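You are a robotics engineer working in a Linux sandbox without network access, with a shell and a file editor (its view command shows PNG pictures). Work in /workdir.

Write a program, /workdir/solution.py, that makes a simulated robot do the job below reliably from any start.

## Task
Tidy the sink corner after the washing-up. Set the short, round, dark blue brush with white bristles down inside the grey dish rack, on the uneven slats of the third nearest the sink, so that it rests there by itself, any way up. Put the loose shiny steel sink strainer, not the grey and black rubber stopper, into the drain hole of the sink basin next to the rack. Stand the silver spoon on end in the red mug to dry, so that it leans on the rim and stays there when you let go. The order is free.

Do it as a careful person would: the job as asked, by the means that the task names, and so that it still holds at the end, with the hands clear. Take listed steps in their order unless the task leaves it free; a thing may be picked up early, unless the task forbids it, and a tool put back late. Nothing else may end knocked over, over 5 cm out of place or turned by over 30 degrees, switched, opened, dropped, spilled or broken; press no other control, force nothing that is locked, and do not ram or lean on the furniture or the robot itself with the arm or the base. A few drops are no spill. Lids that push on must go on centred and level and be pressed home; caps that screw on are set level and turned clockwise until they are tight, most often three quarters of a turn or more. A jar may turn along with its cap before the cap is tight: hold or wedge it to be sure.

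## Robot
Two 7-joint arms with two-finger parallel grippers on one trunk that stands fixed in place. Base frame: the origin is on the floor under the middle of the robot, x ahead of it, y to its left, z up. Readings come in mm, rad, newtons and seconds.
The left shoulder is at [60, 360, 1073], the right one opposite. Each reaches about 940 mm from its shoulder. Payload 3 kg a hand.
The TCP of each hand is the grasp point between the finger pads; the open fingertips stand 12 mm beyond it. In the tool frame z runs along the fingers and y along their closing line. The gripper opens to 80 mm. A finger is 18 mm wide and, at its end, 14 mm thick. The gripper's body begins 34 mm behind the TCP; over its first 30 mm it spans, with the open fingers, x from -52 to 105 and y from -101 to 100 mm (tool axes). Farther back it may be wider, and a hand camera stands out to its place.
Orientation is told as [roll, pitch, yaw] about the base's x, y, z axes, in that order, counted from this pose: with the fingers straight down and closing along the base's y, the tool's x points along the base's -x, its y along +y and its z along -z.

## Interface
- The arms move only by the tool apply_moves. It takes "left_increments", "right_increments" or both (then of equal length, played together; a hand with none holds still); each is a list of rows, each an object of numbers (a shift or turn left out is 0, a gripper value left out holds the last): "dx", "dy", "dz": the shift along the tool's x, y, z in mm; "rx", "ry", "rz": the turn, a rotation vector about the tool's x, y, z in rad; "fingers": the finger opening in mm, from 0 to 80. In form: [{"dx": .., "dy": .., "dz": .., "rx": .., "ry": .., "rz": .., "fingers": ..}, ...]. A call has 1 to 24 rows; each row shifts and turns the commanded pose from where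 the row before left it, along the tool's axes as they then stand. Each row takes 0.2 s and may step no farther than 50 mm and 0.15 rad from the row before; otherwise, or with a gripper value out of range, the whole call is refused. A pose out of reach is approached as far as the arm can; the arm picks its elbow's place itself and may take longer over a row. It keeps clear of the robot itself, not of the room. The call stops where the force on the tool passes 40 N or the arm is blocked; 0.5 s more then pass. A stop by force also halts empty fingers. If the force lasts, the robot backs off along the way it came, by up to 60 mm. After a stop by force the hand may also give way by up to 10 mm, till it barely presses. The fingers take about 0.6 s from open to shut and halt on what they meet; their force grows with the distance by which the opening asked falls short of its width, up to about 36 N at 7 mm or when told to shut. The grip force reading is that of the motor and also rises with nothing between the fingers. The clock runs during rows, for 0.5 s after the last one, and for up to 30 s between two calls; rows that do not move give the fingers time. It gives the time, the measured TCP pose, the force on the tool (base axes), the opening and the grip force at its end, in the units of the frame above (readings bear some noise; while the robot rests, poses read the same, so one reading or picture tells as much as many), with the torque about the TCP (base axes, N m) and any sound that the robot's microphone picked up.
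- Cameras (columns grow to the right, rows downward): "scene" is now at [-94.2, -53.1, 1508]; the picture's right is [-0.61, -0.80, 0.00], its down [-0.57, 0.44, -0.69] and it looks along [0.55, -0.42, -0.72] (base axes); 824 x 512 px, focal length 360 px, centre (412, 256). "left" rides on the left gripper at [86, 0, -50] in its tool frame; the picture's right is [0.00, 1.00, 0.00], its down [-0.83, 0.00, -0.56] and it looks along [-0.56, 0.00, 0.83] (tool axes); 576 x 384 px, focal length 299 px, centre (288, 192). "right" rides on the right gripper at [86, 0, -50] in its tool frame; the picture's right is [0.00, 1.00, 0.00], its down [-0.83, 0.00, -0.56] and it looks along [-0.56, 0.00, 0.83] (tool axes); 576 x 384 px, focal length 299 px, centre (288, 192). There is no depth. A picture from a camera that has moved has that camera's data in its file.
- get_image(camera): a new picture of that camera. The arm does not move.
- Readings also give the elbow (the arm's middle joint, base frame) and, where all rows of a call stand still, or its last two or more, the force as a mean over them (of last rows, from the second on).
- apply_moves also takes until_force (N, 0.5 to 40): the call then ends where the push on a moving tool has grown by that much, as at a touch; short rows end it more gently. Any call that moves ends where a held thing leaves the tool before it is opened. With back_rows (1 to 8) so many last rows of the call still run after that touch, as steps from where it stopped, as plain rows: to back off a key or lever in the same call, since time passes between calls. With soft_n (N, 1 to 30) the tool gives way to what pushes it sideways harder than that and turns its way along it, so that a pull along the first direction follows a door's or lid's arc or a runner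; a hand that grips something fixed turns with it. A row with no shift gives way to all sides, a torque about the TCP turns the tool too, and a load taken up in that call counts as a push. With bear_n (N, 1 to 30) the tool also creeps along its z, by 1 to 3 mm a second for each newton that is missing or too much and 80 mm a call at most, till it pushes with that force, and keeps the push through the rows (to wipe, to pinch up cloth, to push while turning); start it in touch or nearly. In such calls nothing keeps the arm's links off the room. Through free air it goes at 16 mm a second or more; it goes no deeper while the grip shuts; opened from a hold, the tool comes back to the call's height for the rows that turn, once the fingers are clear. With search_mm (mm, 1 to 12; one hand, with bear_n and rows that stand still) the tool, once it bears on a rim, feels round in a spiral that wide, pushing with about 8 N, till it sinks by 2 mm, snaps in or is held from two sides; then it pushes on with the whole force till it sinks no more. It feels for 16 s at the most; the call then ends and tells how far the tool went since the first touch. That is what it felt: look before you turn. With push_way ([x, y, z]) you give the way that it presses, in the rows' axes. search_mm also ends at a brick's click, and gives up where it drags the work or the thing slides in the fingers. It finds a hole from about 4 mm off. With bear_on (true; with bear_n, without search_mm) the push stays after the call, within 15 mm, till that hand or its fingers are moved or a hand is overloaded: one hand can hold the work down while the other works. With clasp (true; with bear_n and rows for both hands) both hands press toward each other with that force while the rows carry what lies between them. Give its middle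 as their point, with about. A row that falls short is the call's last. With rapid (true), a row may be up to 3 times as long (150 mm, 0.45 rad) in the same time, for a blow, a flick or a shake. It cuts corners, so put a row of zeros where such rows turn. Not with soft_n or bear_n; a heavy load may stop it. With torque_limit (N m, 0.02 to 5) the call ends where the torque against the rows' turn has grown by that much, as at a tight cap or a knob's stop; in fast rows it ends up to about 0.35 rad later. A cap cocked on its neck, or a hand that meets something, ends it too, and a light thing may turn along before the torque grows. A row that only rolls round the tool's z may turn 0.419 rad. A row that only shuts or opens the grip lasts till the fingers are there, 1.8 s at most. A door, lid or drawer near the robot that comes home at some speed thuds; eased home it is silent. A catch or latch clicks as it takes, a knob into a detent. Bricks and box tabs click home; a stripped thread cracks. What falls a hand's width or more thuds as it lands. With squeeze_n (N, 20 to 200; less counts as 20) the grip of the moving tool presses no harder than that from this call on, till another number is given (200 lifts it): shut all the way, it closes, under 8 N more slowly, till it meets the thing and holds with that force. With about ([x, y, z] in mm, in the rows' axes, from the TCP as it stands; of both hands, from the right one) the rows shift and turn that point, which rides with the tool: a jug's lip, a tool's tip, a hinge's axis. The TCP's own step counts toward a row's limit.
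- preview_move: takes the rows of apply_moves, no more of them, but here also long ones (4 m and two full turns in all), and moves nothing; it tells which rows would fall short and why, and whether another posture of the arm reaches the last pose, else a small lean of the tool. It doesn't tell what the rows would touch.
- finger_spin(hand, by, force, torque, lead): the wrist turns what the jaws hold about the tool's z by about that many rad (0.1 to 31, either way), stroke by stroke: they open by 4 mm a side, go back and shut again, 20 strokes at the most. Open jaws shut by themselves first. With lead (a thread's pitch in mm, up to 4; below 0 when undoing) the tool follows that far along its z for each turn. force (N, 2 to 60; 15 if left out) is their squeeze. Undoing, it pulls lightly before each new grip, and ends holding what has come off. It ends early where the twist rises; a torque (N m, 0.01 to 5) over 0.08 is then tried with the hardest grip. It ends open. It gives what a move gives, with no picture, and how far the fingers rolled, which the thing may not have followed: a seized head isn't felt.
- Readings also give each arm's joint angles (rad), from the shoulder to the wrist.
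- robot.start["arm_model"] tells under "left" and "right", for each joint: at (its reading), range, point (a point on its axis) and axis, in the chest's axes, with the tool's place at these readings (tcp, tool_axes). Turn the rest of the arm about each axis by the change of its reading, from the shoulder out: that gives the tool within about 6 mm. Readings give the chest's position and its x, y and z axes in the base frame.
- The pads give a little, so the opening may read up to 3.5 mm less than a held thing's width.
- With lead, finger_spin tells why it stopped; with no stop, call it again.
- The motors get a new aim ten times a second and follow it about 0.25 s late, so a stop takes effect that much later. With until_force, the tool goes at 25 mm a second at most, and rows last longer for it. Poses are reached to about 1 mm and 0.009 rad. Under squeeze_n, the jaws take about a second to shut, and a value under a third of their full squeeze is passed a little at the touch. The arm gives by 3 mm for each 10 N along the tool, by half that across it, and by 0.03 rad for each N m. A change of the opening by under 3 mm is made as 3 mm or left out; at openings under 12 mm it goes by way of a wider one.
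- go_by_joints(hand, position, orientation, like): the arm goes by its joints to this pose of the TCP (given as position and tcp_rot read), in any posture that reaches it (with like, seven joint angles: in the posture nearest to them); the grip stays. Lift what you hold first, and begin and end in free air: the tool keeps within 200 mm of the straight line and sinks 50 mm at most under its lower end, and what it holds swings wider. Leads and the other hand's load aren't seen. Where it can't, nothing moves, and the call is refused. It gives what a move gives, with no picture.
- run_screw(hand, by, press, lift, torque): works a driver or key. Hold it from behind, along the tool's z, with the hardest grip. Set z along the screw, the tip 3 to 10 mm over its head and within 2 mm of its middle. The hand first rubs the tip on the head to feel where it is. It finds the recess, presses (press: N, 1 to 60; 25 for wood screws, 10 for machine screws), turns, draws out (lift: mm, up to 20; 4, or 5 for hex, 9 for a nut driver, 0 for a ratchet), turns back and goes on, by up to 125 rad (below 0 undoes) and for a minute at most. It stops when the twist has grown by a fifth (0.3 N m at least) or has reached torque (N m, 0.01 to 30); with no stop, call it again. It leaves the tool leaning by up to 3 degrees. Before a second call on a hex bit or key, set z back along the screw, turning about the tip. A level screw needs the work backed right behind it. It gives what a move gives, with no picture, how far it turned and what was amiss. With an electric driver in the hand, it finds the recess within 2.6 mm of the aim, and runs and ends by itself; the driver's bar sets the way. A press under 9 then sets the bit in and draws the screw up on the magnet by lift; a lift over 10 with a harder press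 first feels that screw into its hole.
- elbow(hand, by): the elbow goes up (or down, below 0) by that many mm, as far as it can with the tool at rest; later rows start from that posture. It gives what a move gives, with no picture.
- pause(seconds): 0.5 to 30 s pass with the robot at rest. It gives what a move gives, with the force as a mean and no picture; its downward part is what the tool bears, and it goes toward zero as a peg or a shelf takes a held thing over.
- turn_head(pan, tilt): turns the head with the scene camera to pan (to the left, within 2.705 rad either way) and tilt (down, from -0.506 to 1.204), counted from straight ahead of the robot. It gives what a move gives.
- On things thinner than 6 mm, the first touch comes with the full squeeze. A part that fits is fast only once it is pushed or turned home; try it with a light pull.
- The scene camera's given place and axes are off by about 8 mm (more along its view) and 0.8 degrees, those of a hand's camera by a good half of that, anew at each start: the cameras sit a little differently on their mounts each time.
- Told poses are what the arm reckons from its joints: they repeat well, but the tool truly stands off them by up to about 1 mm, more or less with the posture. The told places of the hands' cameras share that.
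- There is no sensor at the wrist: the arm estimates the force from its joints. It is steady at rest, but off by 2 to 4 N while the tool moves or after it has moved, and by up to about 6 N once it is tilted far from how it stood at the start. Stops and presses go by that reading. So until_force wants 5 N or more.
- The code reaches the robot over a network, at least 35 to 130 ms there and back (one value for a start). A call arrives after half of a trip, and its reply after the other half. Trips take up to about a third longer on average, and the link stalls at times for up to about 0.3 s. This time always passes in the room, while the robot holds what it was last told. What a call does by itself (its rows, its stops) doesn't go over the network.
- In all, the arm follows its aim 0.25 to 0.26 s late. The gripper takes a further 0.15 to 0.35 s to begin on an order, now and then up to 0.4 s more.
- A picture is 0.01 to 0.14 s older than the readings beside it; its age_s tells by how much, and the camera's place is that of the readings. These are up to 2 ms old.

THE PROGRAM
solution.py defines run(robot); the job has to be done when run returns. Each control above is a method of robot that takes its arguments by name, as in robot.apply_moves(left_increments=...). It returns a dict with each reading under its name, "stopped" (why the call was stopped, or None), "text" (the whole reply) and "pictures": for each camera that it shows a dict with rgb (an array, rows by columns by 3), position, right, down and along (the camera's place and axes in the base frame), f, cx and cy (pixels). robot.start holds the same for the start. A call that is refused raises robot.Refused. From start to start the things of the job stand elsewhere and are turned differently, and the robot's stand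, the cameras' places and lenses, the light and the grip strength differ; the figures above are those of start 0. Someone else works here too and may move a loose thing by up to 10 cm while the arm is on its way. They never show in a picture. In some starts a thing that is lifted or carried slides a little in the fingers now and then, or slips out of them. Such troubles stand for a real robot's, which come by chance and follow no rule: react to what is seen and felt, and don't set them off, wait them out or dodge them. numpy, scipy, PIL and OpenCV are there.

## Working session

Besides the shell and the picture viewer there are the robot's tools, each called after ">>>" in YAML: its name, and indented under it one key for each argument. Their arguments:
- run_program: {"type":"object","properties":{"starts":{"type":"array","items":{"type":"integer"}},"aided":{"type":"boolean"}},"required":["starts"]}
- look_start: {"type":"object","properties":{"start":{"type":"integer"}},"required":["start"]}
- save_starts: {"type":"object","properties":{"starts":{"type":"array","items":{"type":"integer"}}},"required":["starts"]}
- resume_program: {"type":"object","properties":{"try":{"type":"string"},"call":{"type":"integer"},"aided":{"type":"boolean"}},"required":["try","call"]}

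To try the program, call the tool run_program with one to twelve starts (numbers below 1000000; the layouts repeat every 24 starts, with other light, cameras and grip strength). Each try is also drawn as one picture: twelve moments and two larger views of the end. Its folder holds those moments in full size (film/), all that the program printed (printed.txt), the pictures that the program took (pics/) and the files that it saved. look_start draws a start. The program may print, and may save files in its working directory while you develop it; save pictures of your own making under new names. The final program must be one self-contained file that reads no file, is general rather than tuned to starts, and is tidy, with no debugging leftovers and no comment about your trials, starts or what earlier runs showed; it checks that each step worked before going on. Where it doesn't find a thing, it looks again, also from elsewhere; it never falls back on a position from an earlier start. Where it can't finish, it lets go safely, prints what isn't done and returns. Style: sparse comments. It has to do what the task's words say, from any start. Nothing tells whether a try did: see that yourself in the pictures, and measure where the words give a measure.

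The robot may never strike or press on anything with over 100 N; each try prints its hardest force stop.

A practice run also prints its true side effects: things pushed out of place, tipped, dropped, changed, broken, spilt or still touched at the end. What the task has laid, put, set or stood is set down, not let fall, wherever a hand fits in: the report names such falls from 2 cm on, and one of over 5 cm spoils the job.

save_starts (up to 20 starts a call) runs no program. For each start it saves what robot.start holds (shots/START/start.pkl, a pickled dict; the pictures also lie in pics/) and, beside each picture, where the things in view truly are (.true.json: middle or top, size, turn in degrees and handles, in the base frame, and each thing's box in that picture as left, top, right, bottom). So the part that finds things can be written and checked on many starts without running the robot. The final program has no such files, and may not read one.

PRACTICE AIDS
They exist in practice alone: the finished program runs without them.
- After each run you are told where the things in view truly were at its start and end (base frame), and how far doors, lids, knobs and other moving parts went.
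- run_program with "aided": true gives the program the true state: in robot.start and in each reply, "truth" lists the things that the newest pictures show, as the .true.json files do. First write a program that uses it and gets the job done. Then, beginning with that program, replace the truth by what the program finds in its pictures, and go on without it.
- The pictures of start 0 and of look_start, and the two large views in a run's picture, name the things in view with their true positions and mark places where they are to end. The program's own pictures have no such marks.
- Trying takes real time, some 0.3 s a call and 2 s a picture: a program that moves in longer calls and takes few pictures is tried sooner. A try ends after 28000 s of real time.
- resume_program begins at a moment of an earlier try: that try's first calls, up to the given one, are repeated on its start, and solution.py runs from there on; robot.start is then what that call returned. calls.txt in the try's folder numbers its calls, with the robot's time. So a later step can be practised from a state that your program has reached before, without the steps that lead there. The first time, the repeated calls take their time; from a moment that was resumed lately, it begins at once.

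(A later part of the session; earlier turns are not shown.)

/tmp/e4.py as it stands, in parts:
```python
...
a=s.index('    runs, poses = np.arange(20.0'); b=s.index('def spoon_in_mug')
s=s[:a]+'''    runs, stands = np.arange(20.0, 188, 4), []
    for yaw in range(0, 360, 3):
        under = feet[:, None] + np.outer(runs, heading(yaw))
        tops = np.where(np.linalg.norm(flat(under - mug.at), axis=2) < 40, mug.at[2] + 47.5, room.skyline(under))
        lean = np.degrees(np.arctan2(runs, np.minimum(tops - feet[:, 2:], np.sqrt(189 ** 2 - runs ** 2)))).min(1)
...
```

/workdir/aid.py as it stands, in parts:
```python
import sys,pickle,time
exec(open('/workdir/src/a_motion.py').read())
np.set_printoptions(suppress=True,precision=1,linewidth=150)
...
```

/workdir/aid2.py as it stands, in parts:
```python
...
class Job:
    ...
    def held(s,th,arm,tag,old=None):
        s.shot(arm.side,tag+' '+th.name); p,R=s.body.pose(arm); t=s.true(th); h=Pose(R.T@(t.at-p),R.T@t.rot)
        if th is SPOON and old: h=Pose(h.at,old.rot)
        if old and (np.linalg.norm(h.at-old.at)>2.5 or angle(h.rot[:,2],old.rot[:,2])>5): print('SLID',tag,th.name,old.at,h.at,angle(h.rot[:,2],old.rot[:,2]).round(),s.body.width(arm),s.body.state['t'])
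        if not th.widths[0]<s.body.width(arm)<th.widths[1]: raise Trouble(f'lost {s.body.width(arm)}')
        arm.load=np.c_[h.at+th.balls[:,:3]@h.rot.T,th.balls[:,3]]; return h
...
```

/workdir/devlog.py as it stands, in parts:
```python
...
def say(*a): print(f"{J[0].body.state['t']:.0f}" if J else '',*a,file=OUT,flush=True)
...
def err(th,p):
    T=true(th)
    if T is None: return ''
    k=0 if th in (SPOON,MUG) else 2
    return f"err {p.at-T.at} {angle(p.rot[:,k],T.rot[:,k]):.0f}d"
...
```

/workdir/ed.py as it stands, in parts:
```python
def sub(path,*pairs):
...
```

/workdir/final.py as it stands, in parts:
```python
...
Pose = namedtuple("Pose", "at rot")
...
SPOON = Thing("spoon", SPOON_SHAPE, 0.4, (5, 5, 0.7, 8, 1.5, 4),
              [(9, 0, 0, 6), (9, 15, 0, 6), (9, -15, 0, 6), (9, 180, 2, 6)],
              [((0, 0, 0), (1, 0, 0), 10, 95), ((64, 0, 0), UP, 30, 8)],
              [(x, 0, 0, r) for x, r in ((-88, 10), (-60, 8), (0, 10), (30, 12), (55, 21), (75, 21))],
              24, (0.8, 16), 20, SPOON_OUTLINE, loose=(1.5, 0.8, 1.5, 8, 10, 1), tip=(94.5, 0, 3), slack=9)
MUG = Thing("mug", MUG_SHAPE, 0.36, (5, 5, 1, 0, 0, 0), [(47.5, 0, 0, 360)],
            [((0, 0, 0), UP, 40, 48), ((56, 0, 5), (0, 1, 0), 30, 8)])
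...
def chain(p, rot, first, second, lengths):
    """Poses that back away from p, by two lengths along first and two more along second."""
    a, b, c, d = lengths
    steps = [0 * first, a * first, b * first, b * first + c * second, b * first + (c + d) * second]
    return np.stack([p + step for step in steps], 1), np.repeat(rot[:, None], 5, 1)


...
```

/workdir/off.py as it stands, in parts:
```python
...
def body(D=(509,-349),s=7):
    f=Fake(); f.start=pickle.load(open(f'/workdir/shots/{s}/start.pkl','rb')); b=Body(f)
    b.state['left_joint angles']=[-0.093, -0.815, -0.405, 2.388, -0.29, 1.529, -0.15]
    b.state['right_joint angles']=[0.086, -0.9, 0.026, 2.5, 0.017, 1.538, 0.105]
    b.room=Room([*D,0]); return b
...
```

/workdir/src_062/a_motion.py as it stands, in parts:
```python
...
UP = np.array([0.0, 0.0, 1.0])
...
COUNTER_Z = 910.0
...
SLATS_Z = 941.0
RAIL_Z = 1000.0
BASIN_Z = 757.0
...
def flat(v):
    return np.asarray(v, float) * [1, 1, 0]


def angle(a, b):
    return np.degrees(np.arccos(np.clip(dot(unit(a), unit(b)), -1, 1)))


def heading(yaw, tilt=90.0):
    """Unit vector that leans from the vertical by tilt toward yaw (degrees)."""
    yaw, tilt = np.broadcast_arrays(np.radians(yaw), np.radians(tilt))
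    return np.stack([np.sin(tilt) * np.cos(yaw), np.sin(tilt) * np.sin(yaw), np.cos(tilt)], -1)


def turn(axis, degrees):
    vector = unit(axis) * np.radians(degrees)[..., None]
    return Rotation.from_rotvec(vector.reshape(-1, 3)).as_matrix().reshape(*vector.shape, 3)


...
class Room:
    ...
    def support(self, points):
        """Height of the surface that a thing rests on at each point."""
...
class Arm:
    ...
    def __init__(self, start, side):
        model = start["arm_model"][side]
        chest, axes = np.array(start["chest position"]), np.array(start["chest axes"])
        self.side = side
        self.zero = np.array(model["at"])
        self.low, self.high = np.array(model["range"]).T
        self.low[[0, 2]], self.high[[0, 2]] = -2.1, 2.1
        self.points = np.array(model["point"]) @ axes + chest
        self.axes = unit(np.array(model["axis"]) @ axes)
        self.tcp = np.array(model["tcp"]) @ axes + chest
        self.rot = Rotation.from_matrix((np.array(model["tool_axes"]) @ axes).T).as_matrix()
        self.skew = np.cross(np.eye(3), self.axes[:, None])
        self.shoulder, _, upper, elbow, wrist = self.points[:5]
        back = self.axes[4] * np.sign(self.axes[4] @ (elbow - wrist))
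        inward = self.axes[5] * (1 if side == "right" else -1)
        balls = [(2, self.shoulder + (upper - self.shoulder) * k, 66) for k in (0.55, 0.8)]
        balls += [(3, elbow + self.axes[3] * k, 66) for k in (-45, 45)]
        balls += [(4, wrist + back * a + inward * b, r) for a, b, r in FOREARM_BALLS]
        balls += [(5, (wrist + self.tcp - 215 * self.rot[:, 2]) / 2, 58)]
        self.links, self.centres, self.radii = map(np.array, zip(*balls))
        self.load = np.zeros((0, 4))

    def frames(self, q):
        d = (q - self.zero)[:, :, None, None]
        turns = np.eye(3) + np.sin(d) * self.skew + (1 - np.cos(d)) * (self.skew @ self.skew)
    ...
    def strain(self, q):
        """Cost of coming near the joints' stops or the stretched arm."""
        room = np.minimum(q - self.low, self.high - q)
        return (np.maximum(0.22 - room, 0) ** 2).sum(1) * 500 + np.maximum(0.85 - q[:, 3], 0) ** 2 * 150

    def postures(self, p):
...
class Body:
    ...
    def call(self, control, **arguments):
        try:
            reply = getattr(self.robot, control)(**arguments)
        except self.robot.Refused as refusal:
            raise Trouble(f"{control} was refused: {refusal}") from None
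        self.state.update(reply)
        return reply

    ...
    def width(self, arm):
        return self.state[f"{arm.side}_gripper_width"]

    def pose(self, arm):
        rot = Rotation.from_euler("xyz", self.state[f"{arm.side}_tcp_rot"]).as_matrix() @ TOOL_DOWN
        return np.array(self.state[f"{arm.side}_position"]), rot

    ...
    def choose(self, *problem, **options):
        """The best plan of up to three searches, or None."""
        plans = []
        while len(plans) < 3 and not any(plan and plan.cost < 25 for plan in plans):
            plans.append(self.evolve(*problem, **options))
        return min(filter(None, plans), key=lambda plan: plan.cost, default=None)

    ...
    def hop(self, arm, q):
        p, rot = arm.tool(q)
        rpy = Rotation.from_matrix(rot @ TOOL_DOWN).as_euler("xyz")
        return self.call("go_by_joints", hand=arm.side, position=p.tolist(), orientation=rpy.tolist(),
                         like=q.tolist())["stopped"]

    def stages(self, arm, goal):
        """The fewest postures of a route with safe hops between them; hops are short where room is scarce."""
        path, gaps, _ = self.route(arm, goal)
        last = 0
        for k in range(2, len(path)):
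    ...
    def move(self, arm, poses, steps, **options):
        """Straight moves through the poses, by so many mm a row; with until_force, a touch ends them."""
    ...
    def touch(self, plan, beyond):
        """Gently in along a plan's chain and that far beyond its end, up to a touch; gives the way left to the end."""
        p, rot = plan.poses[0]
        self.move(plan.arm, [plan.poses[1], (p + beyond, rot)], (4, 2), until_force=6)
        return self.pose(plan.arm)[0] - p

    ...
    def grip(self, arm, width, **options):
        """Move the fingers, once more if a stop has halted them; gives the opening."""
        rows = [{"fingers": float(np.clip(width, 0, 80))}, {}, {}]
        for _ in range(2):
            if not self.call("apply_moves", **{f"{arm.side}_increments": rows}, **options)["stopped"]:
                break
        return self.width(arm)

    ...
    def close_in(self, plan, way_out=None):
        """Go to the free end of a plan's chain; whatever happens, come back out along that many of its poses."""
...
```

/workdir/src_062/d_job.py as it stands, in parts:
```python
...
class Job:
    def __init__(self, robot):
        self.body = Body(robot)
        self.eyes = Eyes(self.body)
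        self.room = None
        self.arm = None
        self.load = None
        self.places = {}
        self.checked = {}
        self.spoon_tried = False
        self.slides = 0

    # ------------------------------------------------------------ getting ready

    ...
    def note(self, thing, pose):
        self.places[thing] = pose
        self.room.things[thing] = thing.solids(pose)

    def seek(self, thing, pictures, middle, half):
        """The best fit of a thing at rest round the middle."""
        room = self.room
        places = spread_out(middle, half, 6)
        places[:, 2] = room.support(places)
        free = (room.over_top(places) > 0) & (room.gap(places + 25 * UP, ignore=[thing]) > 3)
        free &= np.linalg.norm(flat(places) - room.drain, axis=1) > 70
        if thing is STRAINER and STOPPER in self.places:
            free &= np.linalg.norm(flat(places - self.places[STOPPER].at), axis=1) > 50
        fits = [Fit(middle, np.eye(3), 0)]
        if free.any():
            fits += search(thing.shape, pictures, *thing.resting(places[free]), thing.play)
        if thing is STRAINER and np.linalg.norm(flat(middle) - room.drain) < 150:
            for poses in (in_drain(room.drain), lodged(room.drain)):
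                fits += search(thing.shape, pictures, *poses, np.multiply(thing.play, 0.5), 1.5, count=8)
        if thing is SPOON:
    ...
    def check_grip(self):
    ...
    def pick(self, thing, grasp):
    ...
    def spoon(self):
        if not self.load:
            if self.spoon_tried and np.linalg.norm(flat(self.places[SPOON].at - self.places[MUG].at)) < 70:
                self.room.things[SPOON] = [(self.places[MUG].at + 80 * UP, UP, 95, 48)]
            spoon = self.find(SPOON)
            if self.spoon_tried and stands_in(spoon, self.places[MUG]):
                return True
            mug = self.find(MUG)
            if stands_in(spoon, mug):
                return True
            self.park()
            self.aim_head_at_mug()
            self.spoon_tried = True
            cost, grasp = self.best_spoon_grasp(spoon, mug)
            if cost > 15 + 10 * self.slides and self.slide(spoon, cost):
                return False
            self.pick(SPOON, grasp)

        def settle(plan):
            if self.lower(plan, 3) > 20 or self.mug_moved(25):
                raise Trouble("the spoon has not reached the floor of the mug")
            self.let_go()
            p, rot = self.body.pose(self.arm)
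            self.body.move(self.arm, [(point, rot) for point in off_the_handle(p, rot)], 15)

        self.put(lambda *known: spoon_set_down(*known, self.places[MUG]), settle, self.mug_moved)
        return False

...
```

```bash
cd /workdir && grep -n -B12 -A3 "TROUBLE call" runs/062_start1059/dev.txt | head -80; ls runs/062_start1059; grep -n -i "refus" runs/062_start1059/calls.txt | head; sed -n 1,5p runs/062_start1059/calls.txt
```

```text
82-315 seek mug [47, 48] [-262.  337.  956.] tilt 0.0 0.58 err [-1.  -0.2 -1.3] 174d 0.3s
83-315 seek spoon [47, 48] [-192.  268.  919.] tilt 17.0 0.5 err [-0.2 -0.3 -0.2] 1d 3.0s
84-322 seek mug [49, 50] [-262.  337.  956.] tilt 0.0 0.47 err [-0.7 -0.5 -1.1] 0d 0.6s
85-328   head 51 [10.6  8.7  0.1] 0.81
86-328   spoon_grasp r [-29.6  30.7   8.2] gap 7.5 cost 23.2 
87-328   spoon_set_down r [-42.9  -8.9  22. ] gap 20.3 cost 0.9 
88-328   spoon_grasp r [-31.9  36.7   5.5] gap 8.7 cost 13.8 
89-328   spoon_set_down r [-36.3 -15.6  19.9] gap 24.6 cost 1.5 
90-328   spoon_grasp l [-29.2   3.3   1.1] gap 7.2 cost 21.2 
91-328   spoon_set_down l [-12.4 -80.8  20.9] gap 5.7 cost 10.7 
92-328   spoon_grasp l [-29.7   3.3   0.7] gap 7.2 cost 12.9 
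93-328   spoon_set_down l [-54.5 -55.2  20.4] gap 10.1 cost 5.0 
94:348 TROUBLE call go_by_joints was refused: it found no way there; nothing moved w 23.8
95-355 seek mug [52, 53] [-262.  337.  956.] tilt 0.0 0.58 err [-0.6 -0.6 -1.5] 180d 0.3s
96-355 seek spoon [52, 53] [-192.  267.  919.] tilt 16.0 0.46 err [ 0.2 -1.8 -0.3] 0d 3.0s
97-370 seek mug [54, 55] [-262.  337.  956.] tilt 0.0 0.45 err [-0.7 -0.9 -0.8] 0d 0.6s
98-376   head 56 [ 9.9  8.9 -0.1] 0.83
99-376   spoon_grasp r [-26.9  29.7   8. ] gap 8.1 cost 23.4 
100-376   spoon_set_down r [-46.4  -9.8  22. ] gap 17.3 cost 1.0 
101-376   spoon_grasp r [-30.1  41.8   5.2] gap 8.5 cost 12.9 
102-376   spoon_set_down r [-26. 166.  22.] gap 21.0 cost 2.6 
103-376   spoon_grasp l [-28.2   0.9   0.4] gap 7.1 cost 22.9 
104-376   spoon_set_down l [  79.5 -109.7   20.7] gap 8.3 cost 8.0 
105-376   spoon_grasp l [-29.    0.8   0.7] gap 7.1 cost 14.7 
106-376   spoon_set_down l [-59.8 -51.6  18.4] gap 7.0 cost 8.3 
107:391 TROUBLE call go_by_joints was refused: it found no way there; nothing moved w 24.1
108-399 seek mug [57, 58] [-262.  336.  956.] tilt 0.0 0.62 err [-0.4 -0.9 -0.7] 114d 0.3s
109-399 seek spoon [57, 58] [-192.  268.  920.] tilt 16.0 0.44 err [ 0.5 -1.2  0.7] 1d 2.8s
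110-410 seek mug [59, 60] [-262.  336.  956.] tilt 0.0 0.49 err [-0.7 -1.1 -1.2] 0d 0.7s
111-415   head 61 [10.5  9.4  0.2] 0.81
112-415   spoon_grasp r [-33.5  29.    9. ] gap 8.8 cost 21.3 
113-415   spoon_set_down r [-46.   -9.6  22. ] gap 23.4 cost 0.9 
114-415   spoon_grasp r [-32.7  37.    7.4] gap 8.7 cost 11.5 
115-415   spoon_set_down r [-24.8 164.   22. ] gap 22.4 cost 2.7 
116-415   spoon_grasp l [-28.4   2.8   0.7] gap 7.1 cost 21.5 
117-415   spoon_set_down l [  84.2 -121.6   18.6] gap 8.0 cost 8.6 
118-415   spoon_grasp l [-28.7   2.8   1.5] gap 7.2 cost 13.3 
119-415   spoon_set_down l [-55.6 -55.3  19.6] gap 8.7 cost 6.2 
120:432 TROUBLE call go_by_joints was refused: it found no way there; nothing moved w 24.1
121-438 seek mug [62, 63] [-262.  337.  955.] tilt 0.0 0.61 err [-1.  -0.8 -1.9] 0d 0.3s
122-438 seek spoon [62, 63] [-193.  267.  919.] tilt 17.0 0.44 err [-1.2 -1.7 -0.1] 1d 4.2s
123-447 seek mug [62, 63, 64, 65] [-262.  337.  955.] tilt 0.0 0.61 err [-1.1 -0.7 -1.9] 0d 0.8s
124-447 seek spoon [62, 63, 64, 65] [-192.  267.  919.] tilt 13.0 0.42 err [-0.2 -1.7  0.2] 2d 8.6s
125-464 seek mug [66, 67] [-262.  337.  956.] tilt 0.0 0.43 err [-0.5 -0.7 -0.9] 0d 0.6s
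126-469   head 68 [10.   8.7 -0. ] 0.83
127-469   spoon_grasp r [-25.9  27.   11.8] gap 9.3 cost 34.7 
128-469   spoon_set_down r [-46.2 -10.6  22. ] gap 15.8 cost 1.0 
129-469   spoon_grasp r [-27.8  38.8   8.8] gap 8.7 cost 13.1 
130-469   spoon_set_down r [-45.5 -13.4  22. ] gap 19.9 cost 1.2 
131-469   spoon_grasp l [-29.1   2.4  -0.7] gap 7.1 cost 21.8 
132-469   spoon_set_down l [ -8.8 -89.9  21.8] gap 5.1 cost 11.8 
133-469   spoon_grasp l [-28.4   2.5  -0.1] gap 7.1 cost 13.6 
134-469   spoon_set_down l [ 37.1 -74.8  22. ] gap 9.0 cost 6.2 
135:485 TROUBLE call go_by_joints was refused: it found no way there; nothing moved w 23.8
136-493 seek mug [69, 70] [-262.  336.  955.] tilt 0.0 0.65 err [-0.4 -1.  -1.5] 180d 0.3s
137-493 seek spoon [69, 70] [-192.  267.  919.] tilt 16.0 0.39 err [-0.1 -1.4  0.1] 2d 4.3s
138-506 seek mug [69, 70, 71, 72] [-262.  336.  955.] tilt 0.0 0.66 err [-0.7 -0.9 -1.7] 0d 0.8s
139-506 seek spoon [69, 70, 71, 72] [-192.  268.  918.] tilt 16.0 0.43 err [ 0.1 -1.1 -0.6] 1d 8.5s
140-519 seek mug [73, 74] [-262.  336.  956.] tilt 0.0 0.5 err [-1.  -0.9 -0.6] 0d 0.8s
141-522   head 75 [10.5  8.8 -0.2] 0.83
142-522   spoon_grasp r [-28.   30.8   8.2] gap 7.4 cost 23.4 
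143-522   spoon_set_down r [-48.3  -9.9  22. ] gap 18.5 cost 1.0 
144-522   spoon_grasp r [-31.2  41.9   5.9] gap 8.6 cost 13.4 
145-522   spoon_set_down r [-40.1 -14.   22. ] gap 24.1 cost 1.2 
146-522   spoon_grasp l [-27.7   0.   -0.1] gap 7.1 cost 24.0 
147-522   spoon_set_down l [  72.6 -104.9   21.9] gap 7.4 cost 8.7 
148-522   spoon_grasp l [-27.6   0.    0.2] gap 7.1 cost 15.6 
149-522   spoon_set_down l [-106.2   -5.8   11.7] gap 8.2 cost 9.9 
150:538 TROUBLE call go_by_joints was refused: it found no way there; nothing moved w 24.1
151-546 seek mug [76, 77] [-262.  337.  955.] tilt 0.0 0.61 err [-0.7 -0.5 -1.6] 0d 0.3s
152-546 seek spoon [76, 77] [-192.  267.  919.] tilt 17.0 0.46 err [ 0.  -1.5  0.3] 1d 2.9s
153-558 seek mug [78, 79] [-262.  337.  956.] tilt 0.0 0.55 err [-0.9  0.1 -1.2] 0d 0.6s
154-563   head 80 [10.7  7.6 -0.1] 0.83
155-563   spoon_grasp r [-23.5  28.9  11.7] gap 9.2 cost 35.8 
156-563   spoon_set_down r [-44.4  -8.2  22. ] gap 14.3 cost 1.0 
157-563   spoon_grasp r [-30.7  40.    6.6] gap 8.6 cost 12.4 
158-563   spoon_set_down r [ -30.  -169.5   22. ] gap 22.6 cost 2.7 
159-563   spoon_grasp l [-29.7   2.8   1. ] gap 7.2 cost 21.7 
160-563   spoon_set_down l [ -9.5 -83.2  21.5] gap 6.0 cost 10.2 
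161-563   spoon_grasp l [-28.5   3.    0.8] gap 7.2 cost 13.4 
calls.txt
dev.txt
film
film.png
log.pkl
pics
printed.txt
solution.py
1 5.4 s apply_moves
2 5.4 s get_image
3 6.6 s turn_head
4 6.7 s get_image
5 9.0 s turn_head
```

```bash
cd /workdir && grep -l "refused" runs/*/printed.txt | head -30; grep -h "refused" runs/*/printed.txt | cut -c1-140 | sort | uniq -c
```

```text
runs/019_start54/printed.txt
runs/062_start1059/printed.txt
      7 spoon: go_by_joints was refused: it found no way there; nothing moved
      1 strainer: go_by_joints was refused: it found no way there; nothing moved
```

```bash
cd /workdir && cat > /tmp/r1.py <<'E'
import pickle,numpy as np
np.set_printoptions(suppress=True,precision=2,linewidth=170)
L=pickle.load(open('/workdir/runs/062_start1059/log.pkl','rb'))
for t,like,q in L['hops']:
    if 328<t<352 or 376<t<395 or 643<t<665: print(round(t,1),np.array(like),(np.array(q)-like).round(2))
for t,side,r,w,load in L['routes']:
    if 328<t<349 or 376<t<392 or 643<t<665:
        print('route',round(t,1),side,len(r[0])); print(r[0][::max(len(r[0])//12,1)]); print(r[0][-1])
E
python /tmp/r1.py
```

```text
342.3 [-0.45 -0.9  -0.21  2.45 -0.04  1.81 -0.08] [ 0.  0. -0. -0. -0.  0.  0.]
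343.7 [-0.82 -0.86  0.04  2.53  0.24  1.91  0.08] [-0.02 -0.    0.02 -0.    0.    0.   -0.02]
344.9 [-1.17 -0.89  0.3   2.6   0.51  2.01  0.23] [ 0.06  0.01 -0.04  0.   -0.01 -0.02  0.04]
346.2 [-1.44 -1.04  0.53  2.67  0.73  2.1   0.36] [-0.01 -0.01  0.01 -0.01  0.    0.01 -0.01]
347.5 [-1.6  -1.36  0.75  2.78  0.99  2.23  0.52] [-0.01 -0.01  0.01 -0.    0.    0.01 -0.01]
350.6 [-1.6  -1.4   0.75  2.81  1.02  2.19  0.48] [-0.   -0.    0.01 -0.    0.    0.   -0.01]
388.8 [-0.98 -0.85  0.13  2.52  0.22  1.71 -0.29] [ 0.04  0.   -0.03  0.   -0.02 -0.01  0.03]
390.2 [-1.3  -0.93  0.38  2.61  0.5   1.91 -0.05] [-0.03 -0.01  0.02 -0.    0.01  0.01 -0.02]
391.4 [-1.53 -1.15  0.61  2.7   0.79  2.11  0.2 ] [ 0.07  0.04 -0.04  0.01 -0.02 -0.05  0.05]
655.4 [-0.69 -0.83 -0.04  2.5   0.06  1.69 -0.88] [-0.  0.  0.  0.  0. -0. -0.]
656.8 [-1.03 -0.87  0.21  2.59  0.33  1.83 -1.31] [-0.03 -0.    0.02 -0.    0.01  0.01 -0.02]
658.0 [-1.34 -0.96  0.45  2.67  0.57  1.96 -1.71] [ 0.09  0.03 -0.07  0.01 -0.02 -0.04  0.06]
659.3 [-1.51 -1.19  0.65  2.74  0.8   2.09 -2.09] [ 0.03  0.02 -0.02  0.   -0.01 -0.02  0.02]
660.6 [-1.6  -1.5   0.85  2.81  1.04  2.22 -2.49] [ 0.05  0.06 -0.01  0.   -0.01 -0.05  0.03]
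route 339.7 right 113
[[ 0.1  -0.94 -0.57  2.34 -0.46  1.65 -0.31]
 [-0.07 -0.93 -0.46  2.38 -0.33  1.7  -0.24]
 [-0.24 -0.91 -0.35  2.41 -0.2   1.75 -0.17]
 [-0.41 -0.9  -0.23  2.45 -0.07  1.8  -0.09]
 [-0.58 -0.88 -0.12  2.48  0.06  1.84 -0.02]
 [-0.75 -0.86 -0.01  2.52  0.19  1.89  0.05]
 [-0.92 -0.86  0.11  2.55  0.32  1.94  0.12]
 [-1.08 -0.88  0.23  2.59  0.44  1.99  0.19]
 [-1.24 -0.91  0.35  2.62  0.56  2.03  0.26]
 [-1.39 -0.99  0.47  2.65  0.68  2.08  0.33]
 [-1.49 -1.12  0.59  2.69  0.8   2.13  0.41]
 [-1.57 -1.27  0.69  2.74  0.92  2.19  0.48]
 [-1.63 -1.43  0.8   2.81  1.04  2.25  0.56]]
[-1.65 -1.5   0.84  2.85  1.09  2.28  0.59]
route 386.8 right 83
[[-0.62 -0.78 -0.14  2.43 -0.1   1.5  -0.55]
 [-0.73 -0.8  -0.06  2.45 -0.01  1.56 -0.47]
 [-0.83 -0.82  0.02  2.48  0.08  1.62 -0.4 ]
 [-0.93 -0.84  0.09  2.51  0.17  1.68 -0.32]
 [-1.03 -0.85  0.17  2.53  0.26  1.74 -0.25]
 [-1.13 -0.88  0.25  2.56  0.35  1.8  -0.17]
 [-1.23 -0.9   0.33  2.59  0.44  1.87 -0.1 ]
 [-1.33 -0.95  0.4   2.62  0.53  1.93 -0.02]
 [-1.41 -1.01  0.48  2.64  0.62  1.99  0.05]
 [-1.48 -1.08  0.55  2.67  0.71  2.05  0.13]
 [-1.54 -1.17  0.62  2.7   0.8   2.12  0.21]
 [-1.6  -1.26  0.69  2.73  0.9   2.18  0.29]
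 [-1.66 -1.34  0.76  2.77  0.99  2.25  0.37]
 [-1.71 -1.43  0.83  2.81  1.07  2.33  0.45]]
[-1.75 -1.49  0.87  2.84  1.12  2.38  0.51]
route 653.3 right 98
[[-0.3  -0.81 -0.33  2.4  -0.24  1.53 -0.39]
 [-0.44 -0.82 -0.23  2.43 -0.13  1.58 -0.56]
 [-0.57 -0.83 -0.13  2.47 -0.03  1.64 -0.73]
 [-0.71 -0.84 -0.03  2.5   0.08  1.7  -0.9 ]
 [-0.84 -0.85  0.07  2.54  0.18  1.75 -1.08]
 [-0.98 -0.86  0.17  2.57  0.29  1.81 -1.25]
 [-1.11 -0.88  0.28  2.61  0.39  1.87 -1.42]
 [-1.25 -0.91  0.38  2.64  0.49  1.92 -1.59]
 [-1.37 -0.98  0.48  2.68  0.6   1.98 -1.76]
 [-1.46 -1.08  0.58  2.71  0.7   2.04 -1.93]
 [-1.52 -1.21  0.67  2.74  0.81  2.1  -2.11]
 [-1.56 -1.35  0.75  2.78  0.92  2.16 -2.29]
 [-1.59 -1.48  0.84  2.81  1.03  2.22 -2.47]]
[-1.6  -1.5   0.85  2.81  1.04  2.22 -2.49]
```

```bash
cd /workdir && cat > /tmp/r2.py <<'E'
import pickle,numpy as np,cv2
np.set_printoptions(suppress=True,precision=1,linewidth=170)
L=pickle.load(open('/workdir/runs/062_start1062/log.pkl','rb'))
D=L['D'];print(D)
ims=[]
for i,e in enumerate(L['log']):
    if i>=58 and 'spoon' in e['known']:
        s=e['known']['spoon']
        if 'inspect' in e['tag'] or 'find' in e['tag']: print(i,e['tag'],e['cam'],np.array(s['centre'])-D,np.array(s['handles'][0])-D,s['yaw'],s['tilt'])
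for i in (68,69,119,120): ims.append(np.asarray(L['log'][i]['pic']['rgb'])[:,:,::-1])
cv2.imwrite('/tmp/a.png',np.vstack([np.hstack(ims[:2]),np.hstack(ims[2:])]))
E
python /tmp/r2.py
```

```text
[ 508.4 -499.8    0. ]
61 find inspect look_at left [-270.4  458.8  914. ] [-294.4  448.8  911. ] 23.0 9
62 find inspect look_at left [-270.4  458.8  914. ] [-294.4  448.8  911. ] 23.0 9
63 find inspect look_at left [-270.4  458.8  914. ] [-294.4  448.8  911. ] 23.0 9
64 find inspect look_at left [-270.4  458.8  914. ] [-294.4  448.8  911. ] 23.0 9
68 find inspect look_at left [-271.4  460.8  913. ] [-295.4  450.8  911. ] 21.0 8
69 find inspect look_at left [-271.4  460.8  913. ] [-295.4  450.8  911. ] 21.0 8
70 find inspect look_at left [-271.4  460.8  913. ] [-295.4  450.8  911. ] 21.0 8
71 find inspect look_at left [-271.4  460.8  913. ] [-295.4  450.8  911. ] 21.0 8
75 find inspect look_at left [-272.4  462.8  913. ] [-296.4  453.8  910. ] 20.0 9
76 find inspect look_at left [-272.4  462.8  913. ] [-296.4  453.8  910. ] 20.0 9
77 find inspect look_at left [-272.4  462.8  913. ] [-296.4  453.8  910. ] 20.0 9
78 find inspect look_at left [-272.4  462.8  913. ] [-296.4  453.8  910. ] 20.0 9
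82 find inspect look_at left [-272.4  462.8  913. ] [-296.4  453.8  910. ] 20.0 9
83 find inspect look_at left [-272.4  462.8  913. ] [-296.4  453.8  910. ] 20.0 9
84 find inspect look_at left [-272.4  462.8  913. ] [-296.4  453.8  910. ] 20.0 9
85 find inspect look_at left [-272.4  462.8  913. ] [-296.4  453.8  910. ] 20.0 9
89 find inspect look_at left [-275.4  466.8  912. ] [-300.4  458.8  909. ] 17.0 8
90 find inspect look_at left [-275.4  466.8  912. ] [-300.4  458.8  909. ] 17.0 8
91 find inspect look_at left [-275.4  466.8  912. ] [-300.4  458.8  909. ] 17.0 8
92 find inspect look_at left [-275.4  466.8  912. ] [-300.4  458.8  909. ] 17.0 8
96 find inspect look_at left [-275.4  466.8  912. ] [-300.4  458.8  909. ] 17.0 8
97 find inspect look_at left [-275.4  466.8  912. ] [-300.4  458.8  909. ] 17.0 8
98 find inspect look_at left [-275.4  466.8  912. ] [-300.4  458.8  909. ] 17.0 8
99 find inspect look_at left [-275.4  466.8  912. ] [-300.4  458.8  909. ] 17.0 8
103 find inspect look_at left [-276.4  468.8  912. ] [-301.4  461.8  909. ] 16.0 8
104 find inspect look_at left [-276.4  468.8  912. ] [-301.4  461.8  909. ] 16.0 8
105 find inspect look_at left [-276.4  468.8  912. ] [-301.4  461.8  909. ] 16.0 8
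106 find inspect look_at left [-276.4  468.8  912. ] [-301.4  461.8  909. ] 16.0 8
110 find inspect look_at left [-277.4  471.8  912. ] [-303.4  466.8  908. ] 12.0 7
111 find inspect look_at left [-277.4  471.8  912. ] [-303.4  466.8  908. ] 12.0 7
112 find inspect look_at left [-277.4  471.8  912. ] [-303.4  466.8  908. ] 12.0 7
113 find inspect look_at left [-277.4  471.8  912. ] [-303.4  466.8  908. ] 12.0 7
114 find inspect look_at left [-277.4  471.8  912. ] [-303.4  466.8  908. ] 12.0 7
115 find inspect look_at left [-277.4  471.8  912. ] [-303.4  466.8  908. ] 12.0 7
119 find inspect look_at left [-278.4  473.8  911. ] [-304.4  470.8  908. ] 8.0 7
120 find inspect look_at left [-278.4  473.8  911. ] [-304.4  470.8  908. ] 8.0 7
121 find inspect look_at left [-278.4  473.8  911. ] [-304.4  470.8  908. ] 8.0 7
122 find inspect look_at left [-278.4  473.8  911. ] [-304.4  470.8  908. ] 8.0 7
```

View /tmp/a.png

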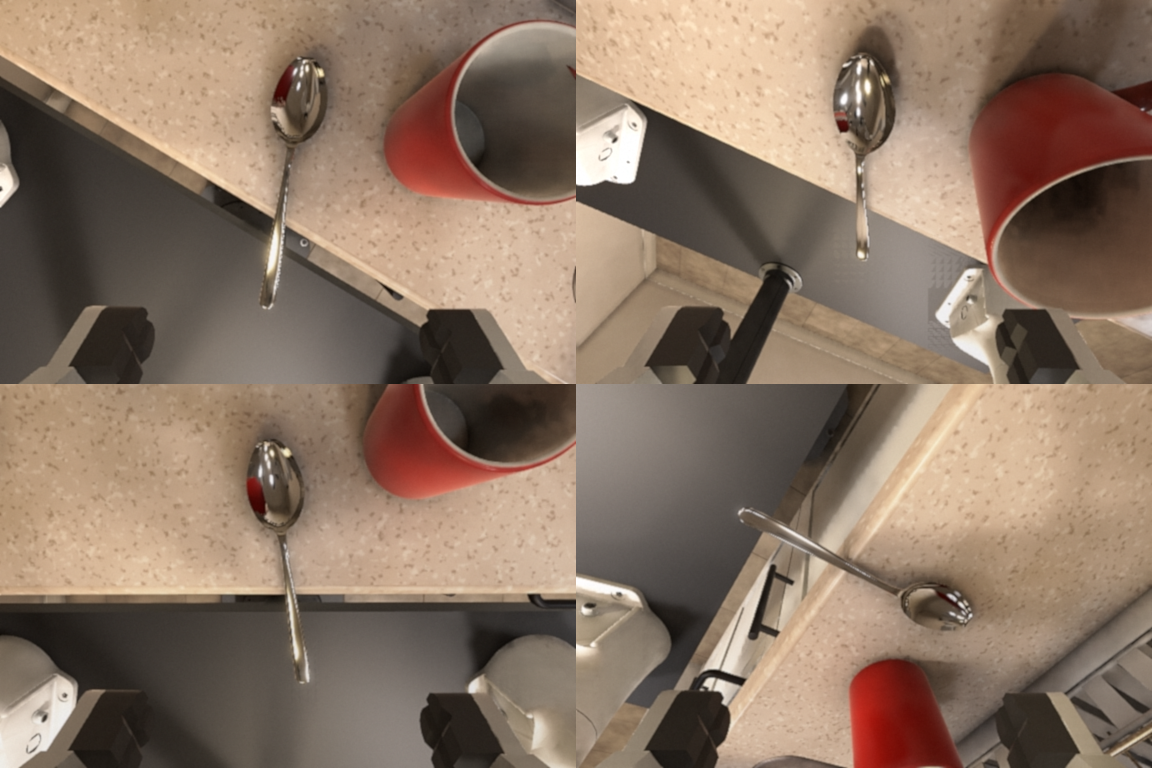

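```bash
cd /workdir && cat inject_spoon.py; echo ------; cat inject_fall.py; echo -----; cat inject_drop.py; echo ----; cat ed.py; cat > /tmp/r3.py <<'E'
import pickle,numpy as np,glob
np.set_printoptions(suppress=True,precision=2,linewidth=170)
Q=[]
for f in sorted(glob.glob('/workdir/runs/0[56]*/log.pkl'))[-14:]:
    try: L=pickle.load(open(f,'rb'))
    except Exception as e: continue
    Q+=[q for t,like,q in L['hops']]
Q=np.array(Q);print(len(Q));print(np.percentile(Q,[0,1,5,50,95,99,100],axis=0))
print(Q[Q[:,1]<-1.25][:30])
E
python /tmp/r3.py
```

```text
Job.brush=lambda s:True; Job.strainer=lambda s:True
FORCE=[(20,-25,27),(15,5,-32),(-55,52,0),(10,-45,-15),(20,0,0)]
_best=Job.best_spoon_grasp
def best(s,spoon,mug):
    while FORCE:
        f=FORCE.pop(0); opts=[]
        for sg in (1,-1):
          for arm,flip in itertools.product(s.body.arms.values(),(1,-1)):
            ch=s.body.choose
            s.body.choose=lambda arm,b,*a,**k:ch(arm,[(v-1,v+1) for v in (f[0],f[1],f[2]*sg)],*a,**k)
            g=spoon_grasp(s.body,arm,spoon,flip,True); del s.body.choose
            if g:
                p,rot=g.poses[0]; d=spoon_in_the_open(s.body,arm,Pose(rot.T@(spoon.at-p),rot.T@spoon.rot),g)
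                if d: opts.append((g.cost+d.cost,g,d))
        if opts:
            o=min(opts,key=lambda o:o[0]); say('FORCED',o[1].arm.side,o[1].x,round(o[1].cost),o[2].x,round(o[2].cost)); return o[1:]
    return _best(s,spoon,mug)
Job.best_spoon_grasp=best
------
Job.brush=lambda s:True; Job.strainer=lambda s:True
_put=Job.put; DROPS=[3]
def put(s,planner,settle,moved=lambda:False):
    if DROPS[0]==0: return _put(s,planner,settle,moved)
    DROPS[0]-=1; s.slides=0
    g=np.random.default_rng(int(abs(s.body.pose(s.arm)[0].sum())*100))
    plan=planner(s.body,s.arm,s.load.held)
    if plan is None: return
    path=s.body.route(s.arm,plan.q)[0]; k=g.integers(5,32)
    s.body.travel(s.arm,path[k]); s.check_grip(); p,R=s.body.pose(s.arm)
    say('DROP',k,p+R@s.load.held.at-s.room.drain)
    s.body.grip(s.arm,30); s.body.call('pause',seconds=1.0); s.body.state[s.arm.side+'_gripper_width']=0
    s.check_grip()
Job.put=put
-----
Job.spoon=lambda s:True
import os
DROPS=[4]; R2=np.random.default_rng(int(time.time()*1000)%2**31)
_str=Job.strainer
def drop(s):
    body,arm,held=s.body,s.arm,s.load.held
    tgt=s.room.drain+[R2.uniform(-40,90),R2.uniform(-40,60),R2.uniform(880,960)]; want=R2.uniform(60,150)
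    def build(x):
        yaw,lean,roll=x.T[:3]; rot=turn(UP,yaw)@turn([0,1,0],lean)@turn(UP,roll)@TOOL_DOWN
        return (tgt+x[:,3:]-rot@held.at)[:,None],rot[:,None],((angle(rot@held.rot[:,2],UP)-want)/10)**2+(x[:,3:]**2).sum(1)/900
    plan=body.choose(arm,[(-180,180),(0,85),(-180,180),(-50,50),(-50,50),(-50,50)],build,80,margin=25)
    if plan is None: return
    body.travel(arm,plan.q); s.check_grip(); p,rot=body.pose(arm)
    say('DROP from',p+rot@held.at-s.room.drain,angle(rot@held.rot[:,2],UP).round())
    body.grip(arm,80); body.call('pause',seconds=3); body.grip(arm,0); s.check_grip()
def strainer(s):
    if not s.load and DROPS[0]>0:
        pose=s.find(STRAINER); t=TR['basket strainer']; say('RESTS',np.array(t['centre'])-s.room.drain,t['tilt'],'fit',pose.at-s.room.drain,angle(pose.rot[:,2],UP).round(),round(pose.score,2))
        if pose.rot[2,2]>-0.5 and pose.at[2]>741:
            s.pick(STRAINER,strainer_grasp(s.body,s.arm,pose)); DROPS[0]-=1; drop(s); return False
    return _str(s)
Job.strainer=strainer
_att=Job.attempt
Job.attempt=lambda s,step:_att(s,step) or (not s.load and DROPS[0]<3 and _att(s,step))
----
def sub(path,*pairs):
    path='/workdir/'+path; s=open(path).read()
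    for a,b in pairs:
        if isinstance(a,tuple):
            i=s.index(a[0]); j=s.index(a[1],i) if a[1] else len(s); s=s[:i]+b+s[j:]
        else:
            assert a in s,(path,a); s=s.replace(a,b)
    open(path,'w').write(s)
1486
[[-1.8  -1.48 -1.    0.85 -1.41  0.47 -3.06]
 [-1.55 -1.29 -0.72  1.17 -1.16  0.63 -2.49]
 [-1.   -0.95 -0.46  1.46 -0.87  0.81 -2.03]
 [ 0.33 -0.14  0.22  2.28 -0.32  1.46 -0.59]
 [ 1.16  0.55  1.05  2.7   0.71  1.95  0.89]
 [ 1.66  0.89  1.87  2.81  1.    2.17  1.68]
 [ 1.81  1.08  1.94  2.87  1.22  2.49  1.86]]
[[-1.61 -1.38  0.76  2.77  0.99  2.24  0.51]
 [-1.6  -1.4   0.76  2.81  1.02  2.2   0.48]
 [-1.5  -1.29  0.77  2.69  0.79  2.18 -0.63]
 [-1.53 -1.48  0.79  2.62  0.75  2.48 -0.12]
 [-0.28 -1.33  0.56  2.7   0.53  1.83  0.73]
 [-1.54 -1.29  0.73  2.77  0.93  2.13  0.5 ]
 [-1.54 -1.31  0.75  2.79  0.99  2.12  0.47]
 [-1.66 -1.28  1.04  2.49  0.97  2.15  1.2 ]
 [-1.43 -1.32  0.83  2.57  0.72  2.38 -0.1 ]
 [-1.47 -1.28  0.87  2.5   0.72  2.36  0.04]
 [-1.47 -1.43  1.05  2.24  0.7   2.49  0.25]
 [-1.55 -1.44  0.84  2.82  1.03  2.17 -2.46]
 [-1.45 -1.37  0.93  2.87  1.18  2.03 -2.45]
 [-1.55 -1.45  0.83  2.82  1.03  2.17 -2.46]
 [-1.54 -1.37  0.94  2.63  0.89  2.14 -1.35]
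 [-1.67 -1.45  1.05  2.44  0.81  2.27 -0.53]
 [-1.57 -1.36  1.03  2.4   0.63  2.4  -0.82]
 [-1.47 -1.34  0.98  2.42  0.62  2.4  -0.64]
 [ 0.58 -1.27 -0.72  2.35 -0.73  1.89 -0.02]
 [ 0.56 -1.27 -0.73  2.33 -0.73  1.89 -0.02]]
```

```bash
cd /workdir && cat > /tmp/e1.py <<'E'
from ed import sub
sub('src/a_motion.py',
("""        self.load = np.zeros((0, 4))

    def frames""","""        self.load = np.zeros((0, 4))
        self.refused = np.zeros((0, 7))

    def frames"""),
('''        """Cost of coming near the joints' stops or the stretched arm."""
        room = np.minimum(q - self.low, self.high - q)
        return (np.maximum(0.22 - room, 0) ** 2).sum(1) * 500 + np.maximum(0.85 - q[:, 3], 0) ** 2 * 150
''','''        """Cost of coming near the joints' stops, the stretched arm or a posture that the robot has refused."""
        room = np.minimum(q - self.low, self.high - q)
        apart = np.linalg.norm((q[:, None] - self.refused)[..., :4], axis=2)
        return ((np.maximum(0.22 - room, 0) ** 2).sum(1) * 500 + np.maximum(0.85 - q[:, 3], 0) ** 2 * 150
                + np.maximum(0.4 - apart, 0).sum(1) * 100)
'''),
('''        return self.call("go_by_joints", hand=arm.side, position=p.tolist(), orientation=rpy.tolist(),
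                         like=q.tolist())["stopped"]
''','''        try:
            return self.call("go_by_joints", hand=arm.side, position=p.tolist(), orientation=rpy.tolist(),
                             like=q.tolist())["stopped"]
        except Trouble:
            arm.refused = np.vstack([arm.refused, q])
            raise
'''))
sub('src/d_job.py',
("""        self.slides = 0
""","""        self.slides = 0
        self.vain_grasps = 0
"""),
("""            if cost > 15 + 10 * self.slides and self.slide(spoon, cost):
                return False
            self.pick(SPOON, grasp)
""","""            cost += 20 * self.vain_grasps
            if cost > 15 + 10 * self.slides and self.slide(spoon, cost):
                return False
            self.vain_grasps += 1
            self.pick(SPOON, grasp)
            self.vain_grasps = 0
"""),
("""        free &= np.linalg.norm(flat(places) - room.drain, axis=1) > 70
""","""        if thing is not SPOON:
            free &= np.linalg.norm(flat(places) - room.drain, axis=1) > 70
"""))
E
PYTHONPATH=/workdir python /tmp/e1.py
cat > inject_put.py <<'E'

Job.brush=lambda s:True; Job.strainer=lambda s:True
R2=np.random.default_rng(int(time.time()*1000)%2**31)
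MODES=list(R2.permutation(['edge','rail','basin','rack','edge','rail','mug'])[:3])
_put=Job.put
def put(s,planner,settle,moved=lambda:False):
    if not MODES or s.body.width(s.arm)<0.6*s.load.width: return _put(s,planner,settle,moved)
    mode=MODES.pop(0); body,arm,held,room=s.body,s.arm,s.load.held,s.room; D=room.drain; u=R2.uniform
    face=turn([1,0,0],180.0*(held.rot[2,2]>0)); mug=s.places[MUG].at
    for _ in range(12):
        if mode=='edge': at=D+[u(-278,-262),u(290,640),COUNTER_Z+16]; yaw=u(-55,55); pitch=0
        if mode=='rail':
            yaw=180+u(-40,40); pitch=u(38,50); at=room.rack+[-163,u(-150,180),RAIL_Z+22]+heading(yaw,90+pitch)*(100/np.sin(np.radians(pitch))-94)
        if mode=='basin': at=D+[u(-60,50),u(-50,60),BASIN_Z+u(25,50)]; yaw=u(-180,180); pitch=u(0,15)
        if mode=='rack': at=room.rack+[u(-60,50),u(-100,-60),SLATS_Z+u(30,70)]; yaw=u(-180,180); pitch=u(0,30)
        if mode=='mug':
            yaw=u(-180,180); pitch=u(40,50); at=flat(mug)+UP*(1005+20)+heading(yaw)*38+heading(yaw,90+pitch)*(105/np.sin(np.radians(pitch))-94)
        def build(x):
            sp=Pose(at+x[:,:3],turn(UP,yaw+x[:,3])@turn([0,1,0],pitch)@face); rot=sp.rot@held.rot.T; p=sp.at-rot@held.at
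            return *chain(p,rot,UP,UP,(15,50,30,30)),(x**2).sum(1)/30
        plan=body.choose(arm,[(-4,4),(-10,10),(0,10),(-15,15)],build,SPOON.opening,touch=4,effort=7,margin=8)
        if plan and plan.cost<30 and (mode=='mug' or np.linalg.norm(flat(at-mug))>110): break
    else:
        print('cannot inject',mode); return put(s,planner,settle,moved)
    with body.close_in(plan):
        s.check_grip(); body.move(arm,plan.poses[3:1:-1],15); body.touch(plan,0*UP); s.check_grip()
        p,rot=body.pose(arm); print('DROP',mode,(p+rot@held.at-D).round(),'yaw',round(yaw),'pitch',round(pitch),'mug',(mug-D)[:2].round()); say('DROP',mode)
        body.grip(arm,24); body.call('pause',seconds=2)
    body.state[arm.side+'_gripper_width']=0; held=s.load.held
    s.load,arm.load=None,np.zeros((0,4)); at=p+rot@held.at
    s.note(SPOON,Pose(flat(at)+UP*(room.support(at)+9),rot@held.rot))
Job.put=put
_find=Job.find
def find(s,th):
    r=_find(s,th)
    if th is SPOON: print('  found',(r.at-s.room.drain).round(),'pitch',round(90-angle(r.rot[:,0],UP)),round(float(r.score),2),err(th,r))
    return r
Job.find=find
_slide=Job.slide
def slide(s,*a):
    r=_slide(s,*a)
    if r: print('  slid')
    return r
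Job.slide=slide
E
python build.py dev put
```

```text
[] 1959
```

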